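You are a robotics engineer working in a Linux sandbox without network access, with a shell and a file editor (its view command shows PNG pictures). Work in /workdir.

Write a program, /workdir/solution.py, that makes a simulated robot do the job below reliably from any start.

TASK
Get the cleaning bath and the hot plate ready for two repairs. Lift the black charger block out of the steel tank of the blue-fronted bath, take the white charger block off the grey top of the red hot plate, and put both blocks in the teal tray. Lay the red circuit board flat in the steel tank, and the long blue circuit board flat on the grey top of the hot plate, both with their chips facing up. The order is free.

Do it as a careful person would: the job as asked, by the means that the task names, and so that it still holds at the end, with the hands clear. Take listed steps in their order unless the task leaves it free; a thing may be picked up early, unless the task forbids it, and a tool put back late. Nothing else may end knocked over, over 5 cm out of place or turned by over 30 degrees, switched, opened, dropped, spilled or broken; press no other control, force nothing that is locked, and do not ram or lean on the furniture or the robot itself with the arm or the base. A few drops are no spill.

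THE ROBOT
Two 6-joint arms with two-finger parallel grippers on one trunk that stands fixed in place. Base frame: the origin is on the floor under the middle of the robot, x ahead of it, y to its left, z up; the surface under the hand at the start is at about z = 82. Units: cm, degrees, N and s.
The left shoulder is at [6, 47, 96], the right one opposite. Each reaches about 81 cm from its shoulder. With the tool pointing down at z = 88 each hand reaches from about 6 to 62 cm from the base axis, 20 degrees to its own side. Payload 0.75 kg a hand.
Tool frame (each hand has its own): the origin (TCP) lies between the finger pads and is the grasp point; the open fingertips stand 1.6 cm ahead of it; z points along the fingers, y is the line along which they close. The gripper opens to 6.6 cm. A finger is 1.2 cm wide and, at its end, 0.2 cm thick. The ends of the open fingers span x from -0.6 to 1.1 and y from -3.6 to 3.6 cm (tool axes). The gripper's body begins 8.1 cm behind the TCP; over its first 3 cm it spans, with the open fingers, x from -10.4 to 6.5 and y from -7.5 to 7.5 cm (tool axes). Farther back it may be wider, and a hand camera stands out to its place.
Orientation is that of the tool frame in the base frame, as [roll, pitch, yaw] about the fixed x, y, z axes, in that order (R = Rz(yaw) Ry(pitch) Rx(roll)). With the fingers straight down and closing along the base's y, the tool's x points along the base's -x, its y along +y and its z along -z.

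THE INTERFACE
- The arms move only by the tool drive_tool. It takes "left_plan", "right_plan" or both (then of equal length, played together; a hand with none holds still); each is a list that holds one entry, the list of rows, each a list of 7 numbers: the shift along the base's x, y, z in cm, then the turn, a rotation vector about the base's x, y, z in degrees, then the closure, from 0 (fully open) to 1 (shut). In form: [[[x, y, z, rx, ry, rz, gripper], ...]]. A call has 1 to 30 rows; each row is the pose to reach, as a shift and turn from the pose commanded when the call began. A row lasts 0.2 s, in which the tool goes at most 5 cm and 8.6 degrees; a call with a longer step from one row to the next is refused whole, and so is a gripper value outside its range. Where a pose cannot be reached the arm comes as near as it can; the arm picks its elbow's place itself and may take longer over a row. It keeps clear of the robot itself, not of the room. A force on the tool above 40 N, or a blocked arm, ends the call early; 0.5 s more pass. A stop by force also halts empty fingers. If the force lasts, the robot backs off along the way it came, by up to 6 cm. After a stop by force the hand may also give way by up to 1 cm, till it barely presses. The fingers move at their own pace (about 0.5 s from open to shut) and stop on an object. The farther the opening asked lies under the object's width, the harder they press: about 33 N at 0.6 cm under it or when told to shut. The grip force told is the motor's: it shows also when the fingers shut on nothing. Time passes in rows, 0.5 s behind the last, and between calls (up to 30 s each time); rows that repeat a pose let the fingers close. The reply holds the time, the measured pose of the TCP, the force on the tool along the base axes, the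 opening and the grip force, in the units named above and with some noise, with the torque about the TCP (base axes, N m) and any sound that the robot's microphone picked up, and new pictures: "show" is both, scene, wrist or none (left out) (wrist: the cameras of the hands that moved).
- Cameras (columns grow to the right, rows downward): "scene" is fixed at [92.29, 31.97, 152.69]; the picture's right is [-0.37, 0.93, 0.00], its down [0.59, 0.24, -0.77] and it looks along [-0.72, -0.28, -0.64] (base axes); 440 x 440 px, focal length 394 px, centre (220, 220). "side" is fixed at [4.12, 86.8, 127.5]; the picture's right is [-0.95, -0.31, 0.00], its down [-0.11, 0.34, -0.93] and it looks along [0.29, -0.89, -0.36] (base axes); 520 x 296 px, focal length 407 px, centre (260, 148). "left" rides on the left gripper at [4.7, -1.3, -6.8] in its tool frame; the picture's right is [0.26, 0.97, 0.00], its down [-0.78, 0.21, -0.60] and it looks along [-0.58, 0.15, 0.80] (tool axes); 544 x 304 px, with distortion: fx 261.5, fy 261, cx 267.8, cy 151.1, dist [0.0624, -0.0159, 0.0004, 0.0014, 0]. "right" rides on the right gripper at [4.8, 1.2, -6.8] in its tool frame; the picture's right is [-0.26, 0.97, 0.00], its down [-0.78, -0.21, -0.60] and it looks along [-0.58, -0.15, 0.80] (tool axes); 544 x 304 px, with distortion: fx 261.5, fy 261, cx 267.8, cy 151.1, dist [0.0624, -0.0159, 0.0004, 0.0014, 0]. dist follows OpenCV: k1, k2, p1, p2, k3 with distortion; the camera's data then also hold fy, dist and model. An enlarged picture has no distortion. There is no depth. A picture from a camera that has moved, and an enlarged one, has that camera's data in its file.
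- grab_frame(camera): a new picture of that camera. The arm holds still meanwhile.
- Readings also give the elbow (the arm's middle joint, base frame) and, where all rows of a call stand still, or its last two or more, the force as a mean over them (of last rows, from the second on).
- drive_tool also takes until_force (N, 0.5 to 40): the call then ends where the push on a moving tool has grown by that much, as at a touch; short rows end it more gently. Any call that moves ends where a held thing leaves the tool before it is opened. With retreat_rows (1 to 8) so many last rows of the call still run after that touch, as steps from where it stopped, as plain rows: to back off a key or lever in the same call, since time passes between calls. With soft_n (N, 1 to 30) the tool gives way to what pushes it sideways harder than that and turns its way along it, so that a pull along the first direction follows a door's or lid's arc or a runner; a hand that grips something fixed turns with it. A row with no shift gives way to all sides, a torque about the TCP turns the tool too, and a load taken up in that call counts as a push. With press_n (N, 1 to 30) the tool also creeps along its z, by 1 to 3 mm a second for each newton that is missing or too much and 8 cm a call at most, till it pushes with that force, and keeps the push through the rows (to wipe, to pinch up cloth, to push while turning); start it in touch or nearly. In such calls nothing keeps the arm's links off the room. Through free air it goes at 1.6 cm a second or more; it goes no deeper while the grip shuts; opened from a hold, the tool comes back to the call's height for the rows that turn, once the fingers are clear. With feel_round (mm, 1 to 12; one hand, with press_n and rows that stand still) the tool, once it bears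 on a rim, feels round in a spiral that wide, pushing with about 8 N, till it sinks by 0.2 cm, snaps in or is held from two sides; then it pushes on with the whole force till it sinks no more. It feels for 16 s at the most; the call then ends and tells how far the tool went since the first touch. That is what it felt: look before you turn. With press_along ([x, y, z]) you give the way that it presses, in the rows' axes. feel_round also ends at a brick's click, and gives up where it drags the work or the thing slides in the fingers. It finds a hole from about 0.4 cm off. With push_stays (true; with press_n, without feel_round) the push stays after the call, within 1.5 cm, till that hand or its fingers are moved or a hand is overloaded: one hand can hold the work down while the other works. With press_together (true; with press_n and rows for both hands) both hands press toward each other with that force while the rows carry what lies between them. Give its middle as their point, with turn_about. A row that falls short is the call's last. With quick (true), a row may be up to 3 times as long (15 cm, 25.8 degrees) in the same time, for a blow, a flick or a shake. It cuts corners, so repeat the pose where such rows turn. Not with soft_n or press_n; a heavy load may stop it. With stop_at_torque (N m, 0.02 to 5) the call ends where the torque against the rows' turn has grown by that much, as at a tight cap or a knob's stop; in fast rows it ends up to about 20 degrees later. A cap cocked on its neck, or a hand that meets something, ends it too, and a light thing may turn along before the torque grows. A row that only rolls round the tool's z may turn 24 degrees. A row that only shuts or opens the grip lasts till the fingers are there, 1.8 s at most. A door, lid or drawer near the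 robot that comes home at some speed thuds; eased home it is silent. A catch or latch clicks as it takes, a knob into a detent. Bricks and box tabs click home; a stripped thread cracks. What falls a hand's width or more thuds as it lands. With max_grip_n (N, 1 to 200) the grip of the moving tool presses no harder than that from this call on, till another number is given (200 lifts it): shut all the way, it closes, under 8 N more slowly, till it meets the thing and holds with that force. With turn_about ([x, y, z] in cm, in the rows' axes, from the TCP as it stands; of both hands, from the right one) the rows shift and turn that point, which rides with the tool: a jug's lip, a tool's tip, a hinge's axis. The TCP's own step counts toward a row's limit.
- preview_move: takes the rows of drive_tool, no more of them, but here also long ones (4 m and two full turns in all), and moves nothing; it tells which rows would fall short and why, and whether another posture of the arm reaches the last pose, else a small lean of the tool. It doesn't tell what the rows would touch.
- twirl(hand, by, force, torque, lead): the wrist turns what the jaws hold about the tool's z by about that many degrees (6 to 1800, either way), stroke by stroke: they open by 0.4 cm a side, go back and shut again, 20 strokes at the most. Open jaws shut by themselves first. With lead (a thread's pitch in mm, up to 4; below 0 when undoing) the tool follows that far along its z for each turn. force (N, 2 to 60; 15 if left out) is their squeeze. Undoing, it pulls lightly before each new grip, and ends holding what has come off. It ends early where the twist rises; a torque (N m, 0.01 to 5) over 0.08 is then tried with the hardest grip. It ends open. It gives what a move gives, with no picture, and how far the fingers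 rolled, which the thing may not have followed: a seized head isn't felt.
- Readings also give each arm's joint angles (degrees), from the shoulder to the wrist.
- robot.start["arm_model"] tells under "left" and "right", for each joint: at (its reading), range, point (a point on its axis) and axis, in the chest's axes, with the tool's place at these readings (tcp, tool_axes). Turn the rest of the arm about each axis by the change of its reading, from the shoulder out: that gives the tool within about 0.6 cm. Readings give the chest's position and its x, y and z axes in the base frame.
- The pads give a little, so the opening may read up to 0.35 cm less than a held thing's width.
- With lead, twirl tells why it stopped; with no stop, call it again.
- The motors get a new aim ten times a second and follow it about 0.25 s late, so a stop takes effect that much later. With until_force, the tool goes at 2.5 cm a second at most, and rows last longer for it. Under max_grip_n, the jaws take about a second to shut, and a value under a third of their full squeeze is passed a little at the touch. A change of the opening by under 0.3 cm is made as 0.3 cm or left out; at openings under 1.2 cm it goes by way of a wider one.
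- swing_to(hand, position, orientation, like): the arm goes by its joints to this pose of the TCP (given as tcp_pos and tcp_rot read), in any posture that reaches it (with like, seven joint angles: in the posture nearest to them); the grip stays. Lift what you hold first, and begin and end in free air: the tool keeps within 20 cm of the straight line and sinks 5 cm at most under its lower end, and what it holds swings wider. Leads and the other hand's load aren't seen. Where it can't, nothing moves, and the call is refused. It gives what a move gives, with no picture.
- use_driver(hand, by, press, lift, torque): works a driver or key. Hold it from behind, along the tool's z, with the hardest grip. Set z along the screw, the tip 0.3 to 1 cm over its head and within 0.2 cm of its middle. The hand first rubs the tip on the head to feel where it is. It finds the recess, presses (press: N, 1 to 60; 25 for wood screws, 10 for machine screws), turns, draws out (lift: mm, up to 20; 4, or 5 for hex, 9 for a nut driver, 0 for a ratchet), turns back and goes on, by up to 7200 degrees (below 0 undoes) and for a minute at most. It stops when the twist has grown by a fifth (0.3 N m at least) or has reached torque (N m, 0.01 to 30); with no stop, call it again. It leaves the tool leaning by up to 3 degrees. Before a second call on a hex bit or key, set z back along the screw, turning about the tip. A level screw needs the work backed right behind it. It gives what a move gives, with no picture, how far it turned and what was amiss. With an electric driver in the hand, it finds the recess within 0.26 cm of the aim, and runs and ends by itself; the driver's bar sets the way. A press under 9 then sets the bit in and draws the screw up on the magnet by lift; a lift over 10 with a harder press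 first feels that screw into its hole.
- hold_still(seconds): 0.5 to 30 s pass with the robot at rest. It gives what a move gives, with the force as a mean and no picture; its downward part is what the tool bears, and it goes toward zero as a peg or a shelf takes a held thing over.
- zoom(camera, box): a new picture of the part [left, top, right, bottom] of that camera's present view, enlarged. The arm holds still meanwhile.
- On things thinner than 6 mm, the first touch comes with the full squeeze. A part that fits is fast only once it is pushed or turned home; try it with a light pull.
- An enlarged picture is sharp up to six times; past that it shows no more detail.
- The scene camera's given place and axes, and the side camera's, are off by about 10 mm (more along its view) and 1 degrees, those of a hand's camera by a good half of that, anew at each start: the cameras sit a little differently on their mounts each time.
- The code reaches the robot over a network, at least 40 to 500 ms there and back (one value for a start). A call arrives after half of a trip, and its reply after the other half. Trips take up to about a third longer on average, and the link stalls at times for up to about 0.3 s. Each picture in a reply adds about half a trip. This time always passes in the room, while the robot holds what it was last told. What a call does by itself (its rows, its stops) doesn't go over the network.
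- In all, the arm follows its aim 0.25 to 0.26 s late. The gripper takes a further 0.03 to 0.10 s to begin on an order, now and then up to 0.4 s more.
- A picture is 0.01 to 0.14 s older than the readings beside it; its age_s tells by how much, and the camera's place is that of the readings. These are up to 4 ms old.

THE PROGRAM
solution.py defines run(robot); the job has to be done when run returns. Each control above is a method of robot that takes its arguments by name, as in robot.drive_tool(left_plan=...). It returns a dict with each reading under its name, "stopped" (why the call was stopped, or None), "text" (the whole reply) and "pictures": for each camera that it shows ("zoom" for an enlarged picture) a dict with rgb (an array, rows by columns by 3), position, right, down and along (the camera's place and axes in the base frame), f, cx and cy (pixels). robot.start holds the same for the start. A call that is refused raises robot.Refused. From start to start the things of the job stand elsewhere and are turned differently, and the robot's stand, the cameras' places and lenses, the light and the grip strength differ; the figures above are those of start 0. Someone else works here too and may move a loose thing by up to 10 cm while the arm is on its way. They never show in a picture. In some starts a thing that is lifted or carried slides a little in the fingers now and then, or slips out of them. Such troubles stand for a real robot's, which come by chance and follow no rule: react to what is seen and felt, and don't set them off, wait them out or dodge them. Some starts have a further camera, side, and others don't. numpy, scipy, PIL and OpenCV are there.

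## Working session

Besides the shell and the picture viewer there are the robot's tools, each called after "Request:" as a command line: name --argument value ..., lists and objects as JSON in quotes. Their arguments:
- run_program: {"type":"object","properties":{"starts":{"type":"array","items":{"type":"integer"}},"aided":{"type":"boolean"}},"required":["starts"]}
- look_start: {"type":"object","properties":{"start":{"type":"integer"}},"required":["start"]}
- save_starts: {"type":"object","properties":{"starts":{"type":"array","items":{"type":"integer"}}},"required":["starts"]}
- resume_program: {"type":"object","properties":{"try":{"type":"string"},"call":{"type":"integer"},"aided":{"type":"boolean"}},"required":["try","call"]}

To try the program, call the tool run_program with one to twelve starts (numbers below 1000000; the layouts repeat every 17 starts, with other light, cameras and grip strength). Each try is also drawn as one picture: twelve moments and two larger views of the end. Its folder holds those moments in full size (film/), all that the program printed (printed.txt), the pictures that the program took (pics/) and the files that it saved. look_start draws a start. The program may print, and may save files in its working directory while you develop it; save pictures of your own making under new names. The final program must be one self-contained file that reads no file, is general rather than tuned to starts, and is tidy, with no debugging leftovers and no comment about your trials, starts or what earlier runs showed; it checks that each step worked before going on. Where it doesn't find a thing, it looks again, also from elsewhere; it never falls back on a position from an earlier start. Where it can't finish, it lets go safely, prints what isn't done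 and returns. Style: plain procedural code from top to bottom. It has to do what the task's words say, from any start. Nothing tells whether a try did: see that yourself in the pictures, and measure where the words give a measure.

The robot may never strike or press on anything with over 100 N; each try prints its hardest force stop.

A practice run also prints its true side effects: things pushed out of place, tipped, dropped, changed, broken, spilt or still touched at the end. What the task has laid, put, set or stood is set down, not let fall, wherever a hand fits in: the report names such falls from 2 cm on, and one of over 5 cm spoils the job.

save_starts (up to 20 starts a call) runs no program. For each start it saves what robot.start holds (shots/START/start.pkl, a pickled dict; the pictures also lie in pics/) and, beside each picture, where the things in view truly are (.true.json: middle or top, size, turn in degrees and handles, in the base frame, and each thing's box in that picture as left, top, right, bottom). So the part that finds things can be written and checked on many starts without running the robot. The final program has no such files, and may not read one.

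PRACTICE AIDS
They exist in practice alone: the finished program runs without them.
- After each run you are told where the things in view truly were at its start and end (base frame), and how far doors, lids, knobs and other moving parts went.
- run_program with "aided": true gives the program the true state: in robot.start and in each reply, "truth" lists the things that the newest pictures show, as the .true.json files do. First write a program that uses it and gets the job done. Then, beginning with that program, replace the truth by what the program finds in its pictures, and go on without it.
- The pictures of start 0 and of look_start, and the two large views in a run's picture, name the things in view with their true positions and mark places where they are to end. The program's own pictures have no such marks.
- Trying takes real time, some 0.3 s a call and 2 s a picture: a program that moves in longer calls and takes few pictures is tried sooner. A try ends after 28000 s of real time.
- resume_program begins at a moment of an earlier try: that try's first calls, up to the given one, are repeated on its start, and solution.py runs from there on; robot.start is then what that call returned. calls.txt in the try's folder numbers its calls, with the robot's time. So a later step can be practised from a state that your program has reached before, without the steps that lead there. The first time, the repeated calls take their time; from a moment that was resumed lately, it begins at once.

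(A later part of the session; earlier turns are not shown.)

```bash
cd /workdir && cat src/e_plan.py
```

```text
# ---------------------------------------------------------------- keeping clear

def hand_points(opening):
    """Points on the fingers, the gripper's body and the wrist, in the hand's frame."""
    fingers = [[x, side * (opening / 2 + 0.22 + 0.43 * height), -height] for height in np.arange(0, 9.7, 0.8)
               for side in (-1, 1) for x in np.linspace(-0.5 - 0.35 * height, 0.5 + 0.21 * height, 3)]
    half = [(6.5, 0), (6.5, 3), (5, 5.5), (3.5, 7.5), (1, 7.5), (-1.5, 7.5), (-4.5, 7.5), (-6.5, 6), (-8.5, 5), (-10.4, 3.5), (-10.4, 1)]
    body = [[x, side * y, -height] for x, y in half for side in (-1, 1) for height in (8.6 if x > 6 else 9.7, 11.5, 13.5)]
    wrist = [spin(yaw) @ [5.0, 0, -height] for yaw in range(0, 360, 45) for height in (16, 19, 22, 25)]
    return np.array(fingers + body + wrist)


def obstacles(things, without, above):
    """The blocks of all other known things that stand higher than a level, as rows (x, y, length, width, top, yaw)."""
    rows = [[*placed(thing.pose, [x, y, 0])[:2], length, width, thing.pose[0][2] + top, np.radians(heading(thing.pose[1]))]
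            for thing in vars(things).values() if thing.pose and thing is not without
            for x, y, length, width, top in thing.blocks]
    return np.array([row for row in rows + [[0, 0, 999, 999, BENCH, 0]] if row[4] > above + 0.2]).reshape(-1, 6)


def clearance(points, blocks):
    x, y, length, width, top, yaw = blocks.T[..., None]
    dx, dy = points[:, 0] - x, points[:, 1] - y
    gaps = np.maximum(abs(dx * np.cos(yaw) + dy * np.sin(yaw)) - length / 2, abs(dy * np.cos(yaw) - dx * np.sin(yaw)) - width / 2)
    return np.maximum(gaps, points[:, 2] - top).min(initial=99.0)


def strain(hand, pose, room):
    """The cost of a pose of the hand that has this much room around it; endless if it cannot be taken."""
    spare = spare_reach(hand, pose)
    if spare < 0 or room < 0.35:
        return np.inf
    return 2 * max(2.2 - room, 0) ** 2 + 0.15 * max(5 - spare, 0) ** 2 + abs(wrist_roll(hand, pose)) / 150


def travel(hand, things, end):
    """Go over everything in the way to a pose, or to as near above it as leaves plenty of room."""
    points = hand_points(hand.opening)
    if hand.load:
        points = np.vstack([points, local(hand.grip, hand.load.points)])
    blocks = obstacles(things, hand.load, 0)
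    poses = [hand.wish] + way(hand, hand.wish, end, 2.0)
    heights = np.array([pose[0][2] + next(lift for lift in np.arange(0, 99, 0.5) if clearance(placed(raised(pose, lift), points), blocks) > 3.4)
                        for pose in poses])
    last = heights[-1]
    heights = maximum_filter1d(np.minimum(np.maximum.accumulate(heights), np.maximum.accumulate(heights[::-1])[::-1]), 5)
    poses = [raised(pose, height - pose[0][2]) for pose, height in zip(poses, heights)]
    if heights[0] > hand.wish[0][2] + 1:
        move(hand, poses[:1], 1.5)
    move(hand, poses[1:] + [raised(end, last - end[0][2])])


def descend(hand, pose):
    """Come down to a pose in short steps, which the hand can follow closely."""
    while hand.wish[0][2] > pose[0][2] + 3.5:
        steer(hand, raised(pose, hand.wish[0][2] - pose[0][2] - 2.5))
    steer(hand, pose)


def touch_down(hand, lowest):
    """Sink until the hand lags behind its command, as it does when it bears on something."""
    lag = hand_pose(hand)[0][2] - hand.aim[0][2]
    while hand.aim[0][2] + lag > lowest and hand_pose(hand)[0][2] - hand.aim[0][2] < lag + 0.45:
        drive(hand, way(hand, hand.aim, raised(hand.aim, -0.6), 0.3))
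    hand.wish = np.r_[hand.wish[0][:2], hand_pose(hand)[0][2]], hand.wish[1]


# ---------------------------------------------------------------- looking around

def look_at(hand, things, spot, angle, distance, slant=0.44):
    """Take a picture of a spot, with the hand turned by an angle from its plain way of facing it."""
    offset = [4.7 - slant * (distance + 8.4), 0, distance]
    poses = [(spot - axes @ offset, axes) for axes in
             (hand_axes(bearing(hand, spot) + part * angle, lean) for part in (1, 0.5, 0) for lean in (0, 10, 20, 30))]
    pose = next((pose for pose in poses if spare_reach(hand, pose) > 1), None)
    if pose is None:
        return None
    travel(hand, things, raised(pose, 1.5))
    move(hand, [raised(hand.wish, -1.5)], 1.0)
    return look(hand)


def park(hand, things):
    travel(hand, things, (np.array([22.0, 36.0 * hand.side, 110.0]), hand_axes(0)))


def survey(hand, things):
    """Pictures of the hand's half of the bench from high up."""
    views = []
    move(hand, [raised(hand.wish, max(108 - hand.wish[0][2], 0))])
    for x, y, z, yaw in ((22, 36, 112, 0), (22, 29, 114, 0), (22, 22, 112, 0), (20, 8, 106, 0), (34, 20, 106, -80)):
        pose = np.array([x, y * hand.side, z], float), hand_axes(yaw * hand.side)
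        travel(hand, things, raised(pose, 1.5))
        move(hand, [pose], 1.0)
        views.append(look(hand))
    return views


def calibrate(hand, things, views):
    """Learn where the hand and its camera truly are, from the fingertips and from views of the nearest board."""
    if find_mount(hand, views) < 0.6:
        raise Trouble(f"the {hand.name} camera does not show its fingertips")
    middle = np.array([36.0, 15.0 * hand.side, BENCH])
    matches = [(find([put_right(hand, view)], things, board, middle, 26), board) for view in views[2:] for board in (things.red, things.blue)]
    matches = [(match, board) for match, board in matches if match.pose]
    if not matches:
        raise Trouble(f"the {hand.name} camera sees no circuit board")
    match, board = max(matches, key=lambda pair: min(pair[0].score, 0.8) + 0.003 * hand.side * pair[0].pose[0][1])
    spot, sightings = match.pose[0], []
    for angle in (30, 80, -30, -80, 0, 55, -55, 110, -110, 15, -15):
        view = look_at(hand, things, spot, angle * hand.side, 19.5)
        match = view and find([view], things, board, spot, 14)
        if match and match.score > 0.8 * board.sure:
            pose = fit_board(view, match.pose)
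            spot = match.pose[0]
            if pose:
                sightings.append((view.reading, relative(corrected(hand, view.reading), pose)))
                while fit_flaws(hand, sightings) > 4.5 and len(sightings) > 1:
                    sightings.pop(0)
                spot = np.r_[joined(corrected(hand, view.reading), sightings[-1][1])[0][:2], BENCH]
                board.pose = spot, match.pose[1]
        if len(sightings) == 4:
            break
    if len(sightings) < 2:
        raise Trouble(f"the {hand.name} camera could not be set on the {board.name}")


def find_appliance(hand, things, views):
    """Find the appliance on the hand's half of the bench."""
    views, middle = [put_right(hand, view) for view in views[:3]], np.array([40.0, 28.0 * hand.side, BENCH])
    choices = [thing for thing in (things.bath, things.plate) if not thing.pose]
    for count, angle in enumerate((0, -70, 50, -35, 25, 80, -100)):
        match, thing = max(((find(views, things, thing, middle, 18), thing) for thing in choices), key=lambda pair: pair[0].score)
        if count >= 3 and match.score > thing.sure:
            thing.pose = match.pose
            return thing
        spot = match.pose[0] + thing.size[2] * UP if match.pose else middle + 12 * UP
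        views += filter(None, [look_at(hand, things, spot, angle * hand.side, 17, 0.6)])
    raise Trouble(f"the {hand.name} camera finds no appliance")


def locate(hand, things, thing, guess):
    """Find a loose thing: at the guessed spot from several sides, then all over the hand's part of the bench."""
    sweep = [np.array([x, y * hand.side, BENCH]) for y in (10, -4, 22, 36, 48) for x in (30, 44)]
    spots, tried = [guess] * 3 + sweep * 2, []
    for angle in np.resize((0, 60, -60, 25, -100, 100, -25), 20):
        if not spots:
            break
        spot = spots.pop(0)
        spot = np.r_[spot[:2], ground(things, spot) if thing.goal else BENCH]
        view = look_at(hand, things, spot + thing.size[2] * UP, angle * hand.side, *((11, 0.46) if thing.goal else (20, 0.52)))
        match = view and find([view], things, thing, spot, 14)
        if match and match.score > thing.sure and match.share > (0.75 if thing.goal else 0.6):
            return settle(things, thing, match.pose)
        if match and match.score > 0.7 * thing.sure and sum(np.linalg.norm(match.pose[0] - old) < 3 for old in tried) < 2:
            tried.append(match.pose[0])
            spots.insert(0, match.pose[0])
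    raise Trouble(f"the {thing.name} is nowhere to be seen")


def confirm(hand, things, thing):
    """Look from where the hand is: is the thing still within a finger's width of its known place?"""
    match = find([look(hand)], things, thing, thing.pose[0], 2.0)
    if match.score < 0.85 * thing.sure * (0.7 + 0.3 / max(match.share, 0.3)) ** -1 or match.share < 0.2:
        return False
    swing = wrap(heading(match.pose[1]) - heading(thing.pose[1]), 180)
    if abs(swing) > 15:
        return False
    settle(things, thing, (match.pose[0], spin(swing) @ thing.pose[1]))
    return True


# ---------------------------------------------------------------- choosing grips and places

def grips(hand, things, thing, pose):
    """The ways to take a thing that lies at a pose, cheapest first, as (cost, hand's pose in the thing's frame, opening)."""
    blocks, width = obstacles(things, thing, pose[0][2]), thing.size[1]
    leans, shifts, height = ((0, 8, -8), (0, 1, -1, 2, -2), 0.0) if is_board(thing) else ((0, 10, -10, 18, 25, 32), (0, 0.7, -0.7), 0.45)
    found = []
    for opening in (OPEN, width + 1.1):
        points = hand_points(opening)
        for flip, lean, shift in product((0, 180), leans, shifts):
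            grip = np.array([shift, 0, height]), hand_axes(flip, lean)
            at = joined(pose, grip)
            cost = strain(hand, at, clearance(placed(at, points), blocks)) + abs(lean) * (0.3 if is_board(thing) else 0.03)
            found.append((cost + 0.6 * abs(shift) + 0.8 * (OPEN - opening), grip, opening))
    return sorted((entry for entry in found if entry[0] < np.inf), key=lambda entry: entry[0])


def best_place(hand, things, thing, grip):
    """The cost and pose of the best place for a thing, so gripped, in its goal."""
    holder = thing.goal
    level = BENCH + holder.floor[2]
    blocks = obstacles(things, thing, level)
    points = np.vstack([placed(grip, hand_points(thing.size[1] + 1.0)), thing.points])
    home = np.array([0.0, 0.0 if is_board(thing) else 5.0 * hand.side])
    spots = [home] if is_board(thing) else [np.array(spot) for spot in product((0, -1.3, 1.3), (-6, -5, -3.5, 0, 3.5, 5, 6))]
    best = np.inf, None
    for spot, yaw in product(spots, range(0, 360, 10)):
        pose = np.r_[placed(holder.pose, [*spot, 0])[:2], level], spin(heading(holder.pose[1]) + yaw)
        at, cost = joined(pose, grip), 0.3 * np.linalg.norm(spot - home)
        if cost + strain(hand, at, 9) < best[0]:
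            cost += strain(hand, at, clearance(placed(pose, points), blocks))
            best = min(best, (cost, pose), key=lambda entry: entry[0])
    return best


def best_grip(hand, things, thing, pose):
    """The cost, grip and opening that serve best both to take the thing and to put it in its goal."""
    best = np.inf, None, None
    for cost, grip, opening in grips(hand, things, thing, pose):
        if cost < best[0]:
            best = min(best, (cost + best_place(hand, things, thing, grip)[0], grip, opening), key=lambda entry: entry[0])
    return best


def best_slide(hand, things, thing):
    """How to slide a thing to where the fingers have room: the cost, the fingertips' pose on it, and the shift."""
    level = thing.pose[0][2]
    blocks, shut = obstacles(things, thing, level), hand_points(0.0)
    room = min(clearance(placed(thing.pose, thing.points), blocks) - 0.1, 0.8)
    best = np.inf, None, None
    for distance, direction in product((2, 3.5, 5, 7, 9, 12), range(0, 360, 30)):
        shift = spin(direction)[:, 0] * distance
        end = thing.pose[0] + shift, thing.pose[1]
        if (0.25 * distance > best[0] or abs(end[0][0] - np.mean(WORK_AREA)) > max(np.ptp(WORK_AREA) / 2, abs(thing.pose[0][0] - np.mean(WORK_AREA)))
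                or np.any(ground(things, placed(end, thing.points)) != level)
                or any(clearance(placed(thing.pose, thing.points) + part * shift, blocks) < room for part in (0.25, 0.5, 0.75, 1))):
            continue
        cost = 0.25 * distance + min((entry[0] for entry in grips(hand, things, thing, end)), default=np.inf)
        for yaw, lean in product(range(0, 360, 30) if cost < best[0] else (), (0, 10, 20, 30)):
            press = thing.pose[0] + thing.size[2] * UP, hand_axes(yaw, lean)
            total = cost + 0.02 * lean + max(strain(hand, at, clearance(placed(at, shut), blocks))
                                             for at in (press, (press[0] + shift, press[1])))
            best = min(best, (total, press, shift), key=lambda entry: entry[0])
    return best


# ---------------------------------------------------------------- handling the things

def come_to(hand, things, thing, grip, opening):
    """Bring the fingertips to just above their place on a thing; False if it has moved meanwhile."""
    def over(height):
        place, axes = joined(thing.pose, grip)
        return place + axes[:, 2] / axes[2, 2] * (height + thing.size[2] - grip[0][2]), axes

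    travel(hand, things, over(7))
    for height in (4.5, 2.2):
        descend(hand, over(height))
        if not confirm(hand, things, thing):
            return False
    set_opening(hand, opening)
    for height in (1.2, 0.4):
        descend(hand, over(height))
    return True


def back_off(hand):
    move(hand, [raised(hand.wish, 6)], 1.0)
    set_opening(hand, OPEN)


def holds(hand, thing):
    return abs(gap(hand) - thing.size[1] + 0.12) < 0.35


def slide(hand, things, thing, press, shift):
    """Slide a thing along with the shut fingertips on its middle."""
    if come_to(hand, things, thing, relative(thing.pose, press), 0.0):
        press = thing.pose[0] + thing.size[2] * UP, press[1]
        steer(hand, raised(press, -0.8), 0.2)
        drive(hand, way(hand, hand.aim, (hand.aim[0] + shift + unit(shift), hand.aim[1]), 0.4))
        hand.wish, thing.pose = (press[0] + shift, press[1]), (thing.pose[0] + shift, thing.pose[1])
        back_off(hand)


def take(hand, things, thing):
    """Take a thing up, or else make it easier to take; hand.load tells which."""
    cost, grip, opening = best_grip(hand, things, thing, thing.pose)
    if cost > 8:
        sliding, press, shift = best_slide(hand, things, thing)
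        if sliding + 3 < cost:
            return slide(hand, things, thing, press, shift)
    if grip is None:
        raise Trouble(f"the {hand.name} hand has no way to take the {thing.name}")
    if not come_to(hand, things, thing, grip, opening):
        return
    steer(hand, raised(joined(thing.pose, grip), -0.35 if is_board(thing) else 0.0), 0.25)
    set_opening(hand, thing.size[1] - 1.0)
    if not holds(hand, thing):
        set_opening(hand, opening)
        back_off(hand)
        raise Trouble(f"the fingers missed the {thing.name}")
    taken = relative(thing.pose, hand_pose(hand))
    hand.load, hand.grip = thing, (np.array([taken[0][0], 0.0, max(taken[0][2], 0.0) * (not is_board(thing))]), grip[1])
    move(hand, [raised(hand.wish, 5)], 0.6)


def put(hand, things, thing):
    """Set the load down in its goal and let go."""
    pose = best_place(hand, things, thing, hand.grip)[1]
    if pose is None:
        raise Trouble(f"the {hand.name} hand has no way to put the {thing.name} in the {thing.goal.name}")
    at = joined(pose, hand.grip)
    travel(hand, things, raised(at, 5))
    descend(hand, raised(at, 3.8))
    descend(hand, raised(at, 1.2 if is_board(thing) else 2.4))
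    touch_down(hand, at[0][2] - 1.5)
    if hand_pose(hand)[0][2] > at[0][2] + 2.2:
        raise Trouble(f"the {thing.name} met something on its way down")
    let_go(hand)


def let_go(hand):
    thing, hand.load = hand.load, None
    pose = joined(hand_pose(hand), inverse(hand.grip))
    thing.pose = pose[0], spin(heading(pose[1]))
    set_opening(hand, thing.size[1] + 1.0)
    back_off(hand)


def in_goal(thing):
    return np.all(within(thing.goal, placed(thing.pose, thing.points), 0.0 if thing.goal.name == "tray" else 0.1))


def deliver(hand, things, thing, guess):
    """Work on a thing until the camera shows it lying in its goal."""
    for _ in range(6):
        try:
            if hand.load and not holds(hand, thing):
                let_go(hand)
            if not hand.load:
                locate(hand, things, thing, thing.pose[0] if thing.pose else guess)
                if in_goal(thing):
                    return True
                take(hand, things, thing)
            if hand.load:
                put(hand, things, thing)
        except Trouble as trouble:
            print(f"{thing.name}: {trouble}")
            if "nowhere" in str(trouble):
                break
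    return False


# ---------------------------------------------------------------- the job

def run(robot):
    things = make_things()
    hands = [make_hand(robot, name) for name in ("left", "right")]
    park(hands[1], things)
    jobs = []
    for hand in hands:
        views = survey(hand, things)
        calibrate(hand, things, views)
        appliance = find_appliance(hand, things, views)
        jobs.append((hand, appliance, *((things.black, things.red) if appliance is things.bath else (things.white, things.blue))))
        park(hand, things)
    for hand, appliance, charger, board in jobs:
        locate(hand, things, things.tray, things.tray.pose[0] if things.tray.pose else np.array([43.0, 4.0, BENCH]))
        if deliver(hand, things, charger, appliance.pose[0]):
            deliver(hand, things, board, np.array([33.0, 10.0 * hand.side, BENCH]))
        park(hand, things)
```

```bash
cd /workdir && cat src/c_find.py src/d_board.py
```

```text
# ---------------------------------------------------------------- the things

def outline(length, width, height, shown=0, count=8):
    """Points along a level rectangle, as rows (x, y, z, edge direction, normal of the face that shows them).

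    They are always in sight (shown 0), only from outside (1), or only from inside (-1).
    """
    rows = []
    for yaw, reach, run in ((0, length, width), (90, width, length), (180, length, width), (270, width, length)):
        out, along = spin(yaw)[:2, :2].T
        rows += [[*(out * reach / 2 + along * run * part), height, yaw + 90, *(shown * out)]
                 for part in np.linspace(-0.38, 0.38, count)]
    return np.array(rows)


def area(xs, ys, zs, normal=(0, 0)):
    """Rows like those of outline for a grid of points."""
    return np.array([[x, y, z, 0, *normal] for x in xs for y in ys for z in zs], float)


def walls(length, width, thickness, top):
    x, y = (length - thickness) / 2, (width - thickness) / 2
    return [block for side in (-1, 1) for block in ((side * x, 0, thickness, width, top), (0, side * y, length, thickness, top))]


def make_thing(name, size, blocks, edges, patches, sure, marks=(), yaws=180, floor=None):
    """What is known of a thing; its pose, once found, is that of the middle of its underside.

    blocks   the room it takes, as (x, y, length, width, top)
    edges    where it shows edges
    patches  (points, tint, share of them that must have it)
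    marks    (points, tint) that speak for it
    sure     the likeness from which a match counts
    yaws     how far it may be turned either way
    floor    length, width and height of the surface that takes other things
    """
    points = [[x + u * length, y + v * width, z] for x, y, length, width, top in blocks
              for u in np.linspace(-0.5, 0.5, 7) for v in np.linspace(-0.5, 0.5, 5) for z in (0, top)]
    return SimpleNamespace(name=name, size=np.array(size), blocks=np.array(blocks, float), points=np.array(points),
                           edges=np.vstack(edges), patches=patches, marks=marks, sure=sure, yaws=yaws, floor=floor,
                           pose=None, goal=None)


def make_charger(name, body, lettering):
    top = area((-1.6, -1.0, 1.0, 1.6), (-1.1, 0, 1.1), [2.6])
    return make_thing(
        name, (5.2, 4.0, 2.6), [(0, 0, 5.2, 4.0, 2.6), (3.45, 0, 1.7, 2.2, 1.6)],
        [outline(5.1, 3.9, 2.4), outline(5.1, 3.9, 0.2, 1), area(np.linspace(3.1, 4.0, 5), (-0.9, 0.9), [1.3])],
        [(top, body, 0.75), (top, "plain", 0.7)], 0.52, [(area([0], np.linspace(-0.9, 0.9, 7), [2.6]), lettering)])


def make_board(name, colour):
    bare = np.vstack([area(np.linspace(-3.6, 1.6, 6), (-1.9, 1.9), [0.16]), area((-3.4, 1.4), (-1, 0, 1), [0.16])])
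    return make_thing(name, (9.6, 4.6, 0.5), [(0, 0, 9.6, 4.6, 0.5)], [outline(9.6, 4.6, 0.16, count=10)],
                      [(bare, colour, 0.5)], 0.72, [(area((2.5, 3.5), (-1.2, -0.2, 0.8), [0.16]), "lighter")])


def make_things():
    things = SimpleNamespace(
        black=make_charger("black charger", "dark", "lighter"), white=make_charger("white charger", "pale", "darker"),
        red=make_board("red board", "red"), blue=make_board("blue board", "blue"),
        tray=make_thing(
            "tray", (13.0, 20.0, 2.6), walls(13, 20, 0.5, 2.6),
            [outline(13, 20, 2.6, -1), outline(12.6, 19.6, 2.6, 1, 4), outline(12.6, 19.6, 0.1, 1)],
            [(outline(12, 19, 2.5), "teal", 0.7), (outline(8, 14, 0.3), "teal", 0.3)], 0.6, yaws=90, floor=(13.0, 20.0, 0.4)),
        bath=make_thing(
            "bath", (17.5, 21.5, 14.6), walls(17.5, 21.5, 2.3, 14.6) + [(0, 0, 17.5, 21.5, 9.2), (-9.7, 0, 2.4, 19, 6.5)],
            [outline(17.5, 21.5, 14.3), outline(13.9, 17.7, 14.3), outline(12.4, 16.4, 9.2, -1), outline(17.3, 21.3, 0.9, 1)],
            [(outline(16, 20, 14.4), "grey", 0.7)], 0.36,
            [(area([-8.8], np.linspace(-8, 8, 9), (2.5, 4.5, 6.5), (-1, 0)), "blue")], yaws=42, floor=(13.2, 17.2, 9.2)),
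        plate=make_thing(
            "hot plate", (18.0, 17.0, 9.2), [(0, 0, 18, 17, 7.4), (0, 0, 16.4, 15.4, 9.2), (-10, 0, 2.6, 16, 5.5)],
            [outline(16.4, 15.4, 9.2, -1), outline(16.4, 15.4, 8.4, 1), outline(18, 17, 0.6, 1)],
            [(outline(13, 12, 9.2), "grey", 0.7), (outline(17.6, 16.6, 7.1, 1), "red", 0.3)],
            0.42, yaws=42, floor=(16.4, 15.4, 9.2)))
    things.black.goal = things.white.goal = things.tray
    things.red.goal, things.blue.goal = things.bath, things.plate
    return things


def is_board(thing):
    return thing.size[2] < 1


def within(holder, points, margin=0.0):
    return np.all(abs(local(holder.pose, points)[..., :2]) < np.array(holder.floor[:2]) / 2 - margin, axis=-1)


def ground(things, points):
    """The height of the surface that a small thing would lie on at each point."""
    heights = np.full(np.shape(points)[:-1], BENCH)
    for holder in (things.tray, things.bath, things.plate):
        if holder.pose:
            heights = np.where(within(holder, points), BENCH + holder.floor[2], heights)
    return heights


def settle(things, thing, pose):
    """Note a thing's new pose; what lies in it has come along."""
    for other in vars(things).values():
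        if thing.floor and thing.pose and other.goal and other.pose and within(thing, other.pose[0]):
            other.pose = joined(pose, relative(thing.pose, other.pose))
    thing.pose = pose


# ---------------------------------------------------------------- finding things in pictures

def tints(rgb, bright, scale):
    """Where a top view has each tint."""
    red, green, blue = cv2.split(cv2.GaussianBlur(rgb.clip(0), (0, 0), 1.2) + 4)
    level = np.log(green + 20)
    fine, middling, coarse = (cv2.GaussianBlur(level, (0, 0), width * scale) for width in (0.1, 0.25, 0.7))
    grey = np.maximum.reduce([red, green, blue]) < 1.4 * np.minimum.reduce([red, green, blue])
    return dict(red=(red > 1.3 * green) & (red > 1.3 * blue), blue=(blue > 1.15 * green) & (blue > 1.3 * red),
                teal=(green > 1.35 * red) & (blue < 1.3 * green) & (blue > 0.75 * green), grey=grey,
                dark=green < 0.42 * bright, pale=grey & (green > 0.6 * bright),
                plain=cv2.morphologyEx(fine, cv2.MORPH_GRADIENT, np.ones((5, 5))) < 0.12,
                lighter=((middling - coarse) / 0.05).clip(-1, 1), darker=((coarse - middling) / 0.035).clip(-1, 1))


def edge_field(rgb, blur):
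    """Edges as complex numbers: twice their direction, and a size of 1 along the middle of a clear one."""
    level = cv2.GaussianBlur(np.log(rgb.clip(0) + 20), (0, 0), blur)
    down, across = np.gradient(level * blur, axis=(0, 1))
    power, cosine, sine = (cv2.GaussianBlur(part.mean(2), (0, 0), 0.6 * blur) for part in
                           (down ** 2 + across ** 2, down ** 2 - across ** 2, -2 * down * across))
    return (cosine + 1j * sine) / (cv2.dilate(power, np.ones([int(4 * blur) | 1] * 2)) + 0.012 ** 2)


def make_plan(view, thing, spots):
    """The view as from straight above, at the height of the thing's top, with its tints and edges."""
    radius = np.linalg.norm(thing.size[:2]) / 2
    scale = max(36 / radius, 4.0)
    middle = (spots.max(0) + spots.min(0)) / 2 + thing.size[2] * UP
    points = middle + grid(np.ptp(spots, axis=0)[:2] + 2 * (1.3 * radius + thing.size[2]), scale)
    rgb, clear = top_view(view, points)
    return SimpleNamespace(
        camera=view.pose[0], corner=points[0, 0], scale=scale,
        clear=cv2.erode(clear.astype(np.uint8), np.ones((5, 5)), borderValue=0) > 0,
        layers=dict(tints(rgb, np.percentile(view.rgb[..., 1], 92), scale),
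                    rough=edge_field(rgb, radius * scale / 14), sharp=edge_field(rgb, 1.4)))


def read_off(plans, layer, rows, spots, yaw):
    """For a thing at each spot: the sum of a layer over its points, how many are seen, and how many should be."""
    axes, sums = spin(yaw), np.zeros((3, len(spots)))
    normals = rows[:, 4:] @ axes[:2, :2].T
    for plan in plans:
        x, y, z = (np.float32(plan.camera[i] - spots[:, i, None]) - np.float32(rows[:, :3] @ axes[i]) for i in range(3))
        shown = x * normals[:, 0] + y * normals[:, 1] >= 0
        stretch = plan.scale * (plan.camera[2] - plan.corner[2]) / z
        column, row = ((plan.scale * (plan.camera[i] - plan.corner[i]) + 0.5 - offset * stretch)
                       .astype(int).clip(0, plan.clear.shape[1 - i] - 1) for i, offset in enumerate((x, y)))
        seen, values = shown & plan.clear[row, column], plan.layers[layer][row, column]
        if np.iscomplexobj(values):
            values = (values * np.exp(-2j * np.radians(rows[:, 3] + yaw))).real
        sums += (values * seen).sum(1), seen.sum(1), shown.sum(1)
    return sums


def likeness(plans, layer, thing, spots, yaw):
    """How much the views look like the thing at each spot, and what share of its edges they show."""
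    total, seen, shown = read_off(plans, layer, thing.edges, spots, yaw)
    score = total / (0.7 * seen + 0.3 * shown)
    for rows, tint in thing.marks:
        score += 0.2 * read_off(plans, tint, rows, spots, yaw)[0] / len(rows) / len(plans)
    for rows, tint, share in thing.patches:
        total, count, _ = read_off(plans, tint, rows, spots, yaw)
        score *= np.minimum((total + 1) / (share * count + 1), 1)
    return score, seen / shown


def find(views, things, thing, centre, reach):
    """The best match for a thing that stands within reach of centre."""
    radius = np.linalg.norm(thing.size[:2]) / 2
    everywhere = grid([2 * reach] * 2, 12 / radius).reshape(-1, 3) + centre
    everywhere[:, 2] = ground(things, everywhere) if thing.goal else BENCH
    yaws = np.arange(-thing.yaws, thing.yaws, 6)
    best = SimpleNamespace(score=0.0, share=0.0, pose=None)
    for height in np.unique(everywhere[:, 2]):
        spots = everywhere[everywhere[:, 2] == height]
        plans = [make_plan(view, thing, spots) for view in views]
        rows, tint, _ = thing.patches[0]
        total, seen, shown = read_off(plans, tint, rows, spots, 0)
        spots = spots[(total >= 0.25 * seen) & (seen >= 0.2 * shown)]
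        scores = np.array([likeness(plans, "rough", thing, spots, yaw)[0] for yaw in yaws])
        for _ in range(5 if len(spots) else 0):
            turned, index = np.unravel_index(scores.argmax(), scores.shape)
            scores[np.ix_(abs(wrap(yaws - yaws[turned])) < 15, np.linalg.norm(spots - spots[index], axis=1) < radius / 4)] = -1
            near = grid([radius / 4] * 2, plans[0].scale).reshape(-1, 3) + spots[index]
            for yaw in yaws[turned] + np.arange(-6, 7):
                score, share = likeness(plans, "sharp", thing, near, yaw)
                top = score.argmax()
                if score[top] > best.score:
                    best = SimpleNamespace(score=score[top], share=share[top], pose=(near[top], spin(yaw)))
    return best


def find_rings(view, pose, leeway):
    """The pixels of a board's four gold rings near where the pose has them, and how well each matches."""
    scale = 30
    radius = np.linalg.norm(grid((0.75, 0.75), scale), axis=-1)
    ring = cv2.GaussianBlur(((radius > 0.12) & (radius < 0.26)).astype(np.float32), (0, 0), 1.5)
    patch = grid([2 * leeway + 0.8] * 2, scale)
    pixels, scores = [], []
    for centre in BOARD_RINGS:
        rgb, clear = top_view(view, placed(pose, patch + centre))
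        gold = np.minimum(rgb[..., 0], rgb[..., 1]) - 0.6 * rgb[..., 2]
        strength, likeness = (cv2.matchTemplate(gold, ring, way) for way in (cv2.TM_CCOEFF, cv2.TM_CCOEFF_NORMED))
        likeness *= cv2.matchTemplate(1 - clear.astype(np.float32), (radius < 0.3).astype(np.float32), cv2.TM_CCORR) < 0.5
        merit = (strength * likeness.clip(0) ** 2)[1:-1, 1:-1]
        row, column = np.add(np.unravel_index(merit.argmax(), merit.shape), 1)
        fine = [np.clip(0.5 * (a - c) / min(a - 2 * b + c, -1e-6), -1, 1) for a, b, c in
                (strength[row, column - 1:column + 2], strength[row - 1:row + 2, column])]
        offset = (np.add([column, row], fine) - len(strength) // 2) / scale
        pixels.append(project(view, placed(pose, centre + [*offset, 0.0])))
        scores.append(likeness[row, column])
    return np.array(pixels), np.array(scores)


def fit_board(view, pose):
    """The full pose of a board from its four rings, or None if they do not bear it out."""
    for leeway in (0.7, 0.25):
        pixels, scores = find_rings(view, pose, leeway)
        if scores.min() < 0.4:
            return None
        start = pose
        fit = least_squares(lambda change: np.r_[(project(view, placed(nudged(start, change), BOARD_RINGS)) - pixels).ravel(),
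                                                 0.01 * change[3:5]], np.zeros(6))
        pose = nudged(start, fit.x)
    return pose if abs(fit.fun[:8]).max() < 0.35 else None


def fit_flaws(hand, sightings):
    """Work out the arm's flaws from sightings of one level board; tells how far the worst of them is off."""
    spread = np.r_[[2.5] * 6, [0.4] * 3, [0.7] * 3, 0.3]
    noise = np.array([0.2, 0.2, 0.15, 0.5, 0.5, 0.3])
    effects = [flaw_effects(hand, reading) for reading, _ in sightings]
    last = joined(corrected(hand, sightings[-1][0]), sightings[-1][1])

    def misses(values):
        board = np.r_[values[13:15], BENCH], spin(values[15])
        return np.concatenate([(difference(joined(board, inverse(seen)), reading) - effect @ values[:13]) / noise
                               for (reading, seen), effect in zip(sightings, effects)] + [values[:13] / spread])

    fit = least_squares(misses, np.r_[hand.flaws, last[0][:2], heading(last[1])], loss="soft_l1", f_scale=2.0)
    hand.flaws = fit.x[:13]
    return abs(fit.fun[:-13]).max()
```

```bash
cd /workdir && cat dev/dbg.py dev/off.py dev/build.sh
```

```text
# ================================================================ DEBUG
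import pickle, traceback, time
np.set_printoptions(precision=2, suppress=True, linewidth=200)
D = SimpleNamespace(views=[], finds=[], truth=None, clock=0, calls=0, log=[])
class Spy:
    def __init__(s, r):
        s.r, s.start, s.Refused = r, r.start, r.Refused; D.truth = r.start.get('truth'); D.truth0 = D.truth
    def __getattr__(s, n):
        def f(**kw):
            r = getattr(s.r, n)(**kw); D.calls += 1
            if r.get('truth'): D.truth = r['truth']
            D.clock = r.get('clock', D.clock)
            if n == 'drive_tool':
                D.log.append((D.calls, {k: v for k, v in r.items() if k not in ('pictures', 'truth')}, kw))
                if r['stopped'] or 'short' in r['text'] or 'sound' in r['text'].lower() or 'heard' in r['text'].lower():
                    say('!! TEXT', [l for l in r['text'].split('\n') if not l.startswith(('left', 'right', 'chest', 'clock'))]); D.summary.append('!' + str(r['stopped'])[30:60])
            return r
        return f
def say(*a): print(f'[{D.calls:3d} {D.clock:5.0f}]', *a)
def ps(p): return 'None' if p is None else f'({p[0][0]:.1f},{p[0][1]:.1f},{p[0][2]:.1f}|{heading(p[1]):.0f})'
def wrapf(name, after=None, before=None):
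    f = globals()[name]
    def g(*a, **k):
        if before: before(*a)
        t = time.process_time(); r = f(*a, **k); D.dt = time.process_time() - t
        if after: after(r, *a)
        return r
    globals()[name] = g
wrapf('slide', lambda *a: D.summary.append('slid'))
def _look(v, hand):
    v.index, v.hand, v.truth, v.call, v.load = len(D.views), hand.name, D.truth, D.calls, hand.load and hand.load.name; D.views.append(v)
def _find(r, views, things, thing, centre, reach):
    D.finds.append(dict(views=[(v.index, v.pose) for v in views], thing=thing.name, centre=centre, reach=reach, r=r, poses={k: t.pose for k, t in vars(things).items()}))
    say(f'  find {thing.name} v{[v.index for v in views]} r{reach} {r.score:.2f}/{r.share:.2f}', ps(r.pose), f'{D.dt:.1f}s')
def _steer(r, hand, pose, *a):
    n = hand.name; say('    steer', ps(pose), 'err', difference(hand_pose(hand), pose), 'F', hand.reply[n + '_force'])
wrapf('look', _look); wrapf('find', _find); wrapf('steer', _steer)
wrapf('set_opening', lambda r, h, o: say('    opening', round(o, 1), 'gap', gap(h), h.reply[h.name + '_finger_force'], ps(hand_pose(h))))
wrapf('travel', lambda r, h, t, e: say('    travel', h.name, ps(e), '->', ps(h.wish), 'err', difference(hand_pose(h), h.wish), 'gap', gap(h)))
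wrapf('find_mount', lambda r, h, v: say('mount', r, difference(h.mount, h.given_mount)))
wrapf('fit_flaws', lambda r, h, s: say('  flaws', len(s), round(r, 1), h.flaws))
wrapf('best_grip', lambda r, *a: say(f'grip {r[0]:.1f}', r[1] and (r[1][0], heading(r[1][1]).round(), np.degrees(np.arcsin((spin(-heading(r[1][1])) @ r[1][1])[0, 2])).round()), r[2], f'{D.dt:.1f}s'))
wrapf('best_slide', lambda r, *a: say(f'slide {r[0]:.1f}', ps(r[1]), r[2], f'{D.dt:.1f}s'))
wrapf('confirm', lambda r, h, ts, t: r or (say('NOT CONFIRMED', t.name), D.summary.append('moved? ' + t.name)))
wrapf('touch_down', lambda r, h, low: say('    touched at', round(hand_pose(h)[0][2] - low - 1.5, 2), 'F', h.reply[h.name + '_force']))
wrapf('let_go', lambda r, h: say('let go'))
wrapf('put', None, lambda h, ts, t: say('put', t.name, 'grip', h.grip[0], 'cost', round(best_place(h, ts, t, h.grip)[0], 1)))
wrapf('deliver', lambda r, h, ts, t, g: (say('DELIVERED' if r else 'FAILED', t.name, ps(t.pose)), D.summary.append(f"{t.name}:{'ok' if r else 'FAILED'}")))
D.summary = []
_run = run
def run(robot):
    try: _run(Spy(robot))
    except Exception: print(traceback.format_exc()); D.summary.append('CRASH')
    for v in D.views: v.rgb = v.rgb.astype('u1'); v.clear = v.clear.astype('u1')
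    pickle.dump(dict(views=D.views, finds=D.finds, truth=D.truth0, log=D.log), open('views.pkl', 'wb'))
    print(' ' * 3000, D.summary, D.calls, 'calls', len(D.views), 'pictures')
import sys,glob; sys.path.insert(0,'/workdir/dev')
import lib
from lib import sheet, views, outline as masked, load
for f in sorted(glob.glob('/workdir/src/*.py')): exec(open(f).read())
np.set_printoptions(precision=2, suppress=True, linewidth=200)
import copy,time,pickle
TH=make_things(); BY={t.name:t for t in vars(TH).values()}
def replay(d,f):
    vs=[]
    for i,p in f['views']:
        v=copy.copy(d['views'][i]); v.pose=p; vs.append(v)
    for k,p in f['poses'].items(): getattr(TH,k).pose=p
    return vs,BY[f['thing']]
def draw(v,th,pose,z=1):
    im=cv2.resize(v.rgb.astype('u1'),None,fx=z,fy=z,interpolation=cv2.INTER_CUBIC)
    if pose is None: return im
    W=placed(pose,th.edges[:,:3]); N=np.c_[th.edges[:,4:],0*th.edges[:,0]]@pose[1].T
    for p,w,n in zip(project(v,W),W,N):
        if (v.pose[0]-w)@n>=0: cv2.circle(im,tuple(int(round((a+.5)*z-.5)) for a in p),1+(z>1.5),(0,255,0) if not n.any() else (255,255,0),-1)
    return im
def parts(vs,th,pose):
    sp=pose[0][None]; pl=[make_plan(v,th,sp) for v in vs]; y=heading(pose[1]); out=[]
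    for lay,rows in [('sharp',th.edges[i:i+32]) for i in range(0,len(th.edges),32)]+[(t,r) for r,t,_ in th.patches]+[(t,r) for r,t in th.marks]:
        a,b,c=read_off(pl,lay,rows,sp,y)[:,0]; out.append(f'{lay} {a/max(b,1):.2f} ({b:.0f}/{c:.0f})')
    return ' '.join(out)
cd /workdir
if [ "$1" = final ]; then cat src/*.py > solution.py; else cat src/*.py dev/dbg.py > solution.py; fi
python3 -m py_compile solution.py && wc -l solution.py
```

```bash
cd /workdir && ls runs/009_start4 && grep -v "^ *$" runs/009_start4/printed.txt | cut -c1-220 | awk '/DELIVERED white/{f=1} f' | head -120
```

```text
calls.txt
film
film.png
pics
printed.txt
solution.py
views.pkl
[192   374] DELIVERED white charger (41.3,-4.1,82.4|88)
[193   377]     travel right (28.8,-18.9,95.0|51) -> (28.8,-18.9,95.0|51) err [-0.03 -0.06 -0.44 -0.47  1.54 -0.4 ] gap 6.59
[195   379]   find blue board v[41] r14 0.88/0.95 (31.4,-15.4,82.0|-24) 0.1s
[195   379] grip 1.7 (array([0., 0., 0.]), np.float64(-0.0), np.float64(0.0)) 5.699999999999999 0.0s
[196   385]     travel right (31.4,-15.4,89.5|-24) -> (31.4,-15.4,89.5|-24) err [-0.2  -0.25  0.45  0.03 -0.58  0.2 ] gap 6.59
[197   387]     steer (31.4,-15.4,87.0|-24) err [ 0.04  0.22  0.15  0.17 -0.24 -0.2 ] F [0.1, 0.5, 5.4]
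[198   387]   find blue board v[42] r2.0 0.94/0.70 (31.7,-15.6,82.0|-24) 0.0s
[199   389]     steer (31.7,-15.6,84.7|-24) err [ 0.01  0.07  0.07  0.17 -0.22 -0.4 ] F [-0.1, 1.1, 6.1]
[200   389]   find blue board v[43] r2.0 0.94/0.70 (31.9,-15.6,82.0|-24) 0.0s
[201   391]     opening 5.7 gap 5.69 0.1 (31.7,-15.6,84.6|-24)
[202   393]     steer (31.9,-15.6,83.7|-24) err [ 0.06  0.16  0.21  0.15 -0.26 -0.03] F [1.4, 3.8, 6.9]
[203   394]     steer (31.9,-15.6,82.9|-24) err [ 0.03 -0.01 -0.05 -0.11 -0.09  0.33] F [0.9, 2.7, 6.0]
[204   396]     steer (31.9,-15.6,81.7|-24) err [ 0.11  0.01  0.79  0.16 -0.23  0.31] F [-2.3, 0.1, 21.0]
[205   397] !! TEXT ['stops so far: 1, the hardest at 40 N', 'stopped in row 1 (right hand): the force on the tool passed its limit at 40 N (the readings are from after the stop); the commanded pose is now the measured o
blue board: the right hand was stopped: stopped in row 1 (right hand): the force on the tool passed its limit at 40 N (the readings are from after the stop); the commanded pose is now the measured one
[207   404]     travel right (29.2,-18.8,95.0|51) -> (29.2,-18.8,95.0|51) err [ 0.29  0.29 -0.48 -0.53  1.76 -0.71] gap 4.49
[209   406]   find blue board v[44] r14 0.63/1.00 (39.0,-10.7,82.0|140) 0.2s
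[210   411]     travel right (34.8,-9.8,95.0|-12) -> (34.8,-9.8,95.0|-12) err [ 0.18 -0.1   0.08  0.49 -0.    0.07] gap 4.49
[212   412]   find blue board v[45] r14 0.69/1.00 (47.7,-15.0,82.0|76) 0.2s
[214   421]     travel right (48.3,-19.2,95.0|98) -> (48.3,-19.2,95.0|98) err [-0.04  0.22  0.05 -0.35  1.73 -0.03] gap 4.49
[216   423]   find blue board v[46] r14 0.67/1.00 (49.0,-5.1,82.0|-172) 0.2s
[217   428]     travel right (43.3,-7.1,94.1|19) -> (43.3,-7.1,94.1|19) err [ 0.15 -0.05 -0.63 -0.17  1.29  0.01] gap 4.49
[219   430]   find blue board v[47] r14 0.59/0.42 (57.3,-18.4,82.0|-172) 0.2s
[220   433]     travel right (56.2,-24.3,94.1|79) -> (56.2,-24.3,94.1|79) err [-0.02  0.25 -0.1  -0.04  2.    0.18] gap 4.49
[222   435]   find blue board v[48] r14 0.50/1.00 (62.3,-10.1,82.0|80) 0.2s
[224   443]     travel right (29.1,-12.4,95.0|-49) -> (29.1,-12.4,95.0|-49) err [ 0.38  0.14 -0.81 -1.39  0.13  0.15] gap 4.49
[226   445]   find blue board v[49] r14 0.62/1.00 (35.6,-23.3,82.0|35) 0.2s
[228   454]     travel right (33.7,-27.1,95.0|64) -> (33.7,-27.1,95.0|64) err [ 0.31  0.34 -0.35 -0.17  2.1  -0.04] gap 4.49
[230   455]   find blue board v[50] r14 0.64/1.00 (41.2,-16.8,82.0|150) 0.2s
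[232   459]     travel right (38.0,-19.5,95.0|41) -> (38.0,-19.5,95.0|41) err [0.04 0.02 0.13 0.44 1.33 0.05] gap 4.49
[234   461]   find blue board v[51] r14 0.51/0.82 (47.0,-20.6,82.0|-92) 0.2s
[235   466]     travel right (43.2,-18.7,95.0|-27) -> (43.2,-18.7,95.0|-27) err [-0.09  0.13  0.08  0.22  0.25  0.22] gap 4.49
[237   468]   find blue board v[52] r14 0.66/1.00 (53.8,-26.5,82.0|57) 0.2s
[239   477]     travel right (53.3,-30.7,95.0|83) -> (53.3,-30.7,95.0|83) err [-0.04  0.35  0.02  0.14  2.07 -0.26] gap 4.49
[241   478]   find blue board v[53] r14 0.65/1.00 (57.3,-17.8,82.0|170) 0.2s
[243   485]     travel right (51.3,-18.3,94.1|5) -> (51.3,-18.3,94.1|5) err [-0.04 -0.09 -1.25 -0.11  2.06  0.24] gap 4.49
[245   486]   find blue board v[54] r14 0.50/1.00 (65.9,-19.4,82.0|90) 0.2s
[247   495]     travel right (35.6,-17.7,95.0|151) -> (35.6,-17.7,95.0|151) err [ 0.24  0.01 -0.88 -2.47  2.52 -0.23] gap 4.49
[249   496]   find blue board v[55] r14 0.48/0.55 (40.3,-15.0,82.0|83) 0.2s
[251   510]     travel right (26.9,-7.1,95.0|-43) -> (26.9,-7.1,95.0|-43) err [ 0.2  -0.1   0.11 -0.32 -0.36 -0.  ] gap 4.49
[253   511]   find blue board v[56] r14 0.70/1.00 (35.0,-17.5,82.0|42) 0.2s
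[255   520]     travel right (33.6,-21.5,95.0|70) -> (33.6,-21.5,95.0|70) err [ 0.15  0.33 -0.58 -0.63  2.31 -0.28] gap 4.49
[257   522]   find blue board v[57] r14 0.59/1.00 (40.1,-9.9,82.0|155) 0.2s
[259   526]     travel right (37.2,-13.0,95.0|48) -> (37.2,-13.0,95.0|48) err [ 0.1  -0.01  0.13  0.3   1.26  0.05] gap 4.49
[261   527]   find blue board v[58] r14 0.63/1.00 (48.0,-4.8,82.0|131) 0.2s
[262   534]     travel right (40.6,-2.8,92.9|-15) -> (40.6,-2.8,92.9|-15) err [ 0.18 -0.03 -0.07  0.13  0.1   0.34] gap 4.49
[264   535]   find blue board v[59] r14 0.48/0.35 (54.7,2.3,82.0|172) 0.2s
[266   545]     travel right (45.0,-14.1,95.0|104) -> (45.0,-14.1,95.0|104) err [-0.03  0.24  0.07 -0.45  2.11 -0.02] gap 4.49
[268   546]   find blue board v[60] r14 0.58/1.00 (44.1,-0.4,82.4|-165) 0.2s
[269   552]     travel right (38.7,-3.0,94.5|26) -> (38.7,-3.0,94.5|26) err [ 0.09 -0.12 -1.36 -0.98  1.7   0.24] gap 4.49
[271   553]   find blue board v[61] r14 0.54/0.55 (53.5,-14.4,82.0|-0) 0.2s
[272   557]     travel right (52.9,-20.5,94.1|84) -> (52.9,-20.5,94.1|84) err [-0.07  0.2  -0.08 -0.16  1.95  0.3 ] gap 4.49
[274   558]   find blue board v[62] r14 0.47/1.00 (57.8,-5.7,82.0|84) 0.2s
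[275   564]     travel right (25.9,2.9,95.0|15) -> (25.9,2.9,95.0|15) err [ 0.32 -0.09 -0.11  0.06  0.37 -0.14] gap 4.49
[277   565]   find blue board v[63] r14 0.51/0.60 (25.3,0.5,82.0|104) 0.2s
blue board: the blue board is nowhere to be seen
[277   565] FAILED blue board (31.9,-15.6,82.0|-24)
[279   572]     travel right (22.0,-36.0,110.0|-0) -> (22.0,-36.0,110.0|-0) err [0.53 0.51 0.32 0.43 0.28 0.02] gap 4.49
                                                                                                                                                                                                                            
```

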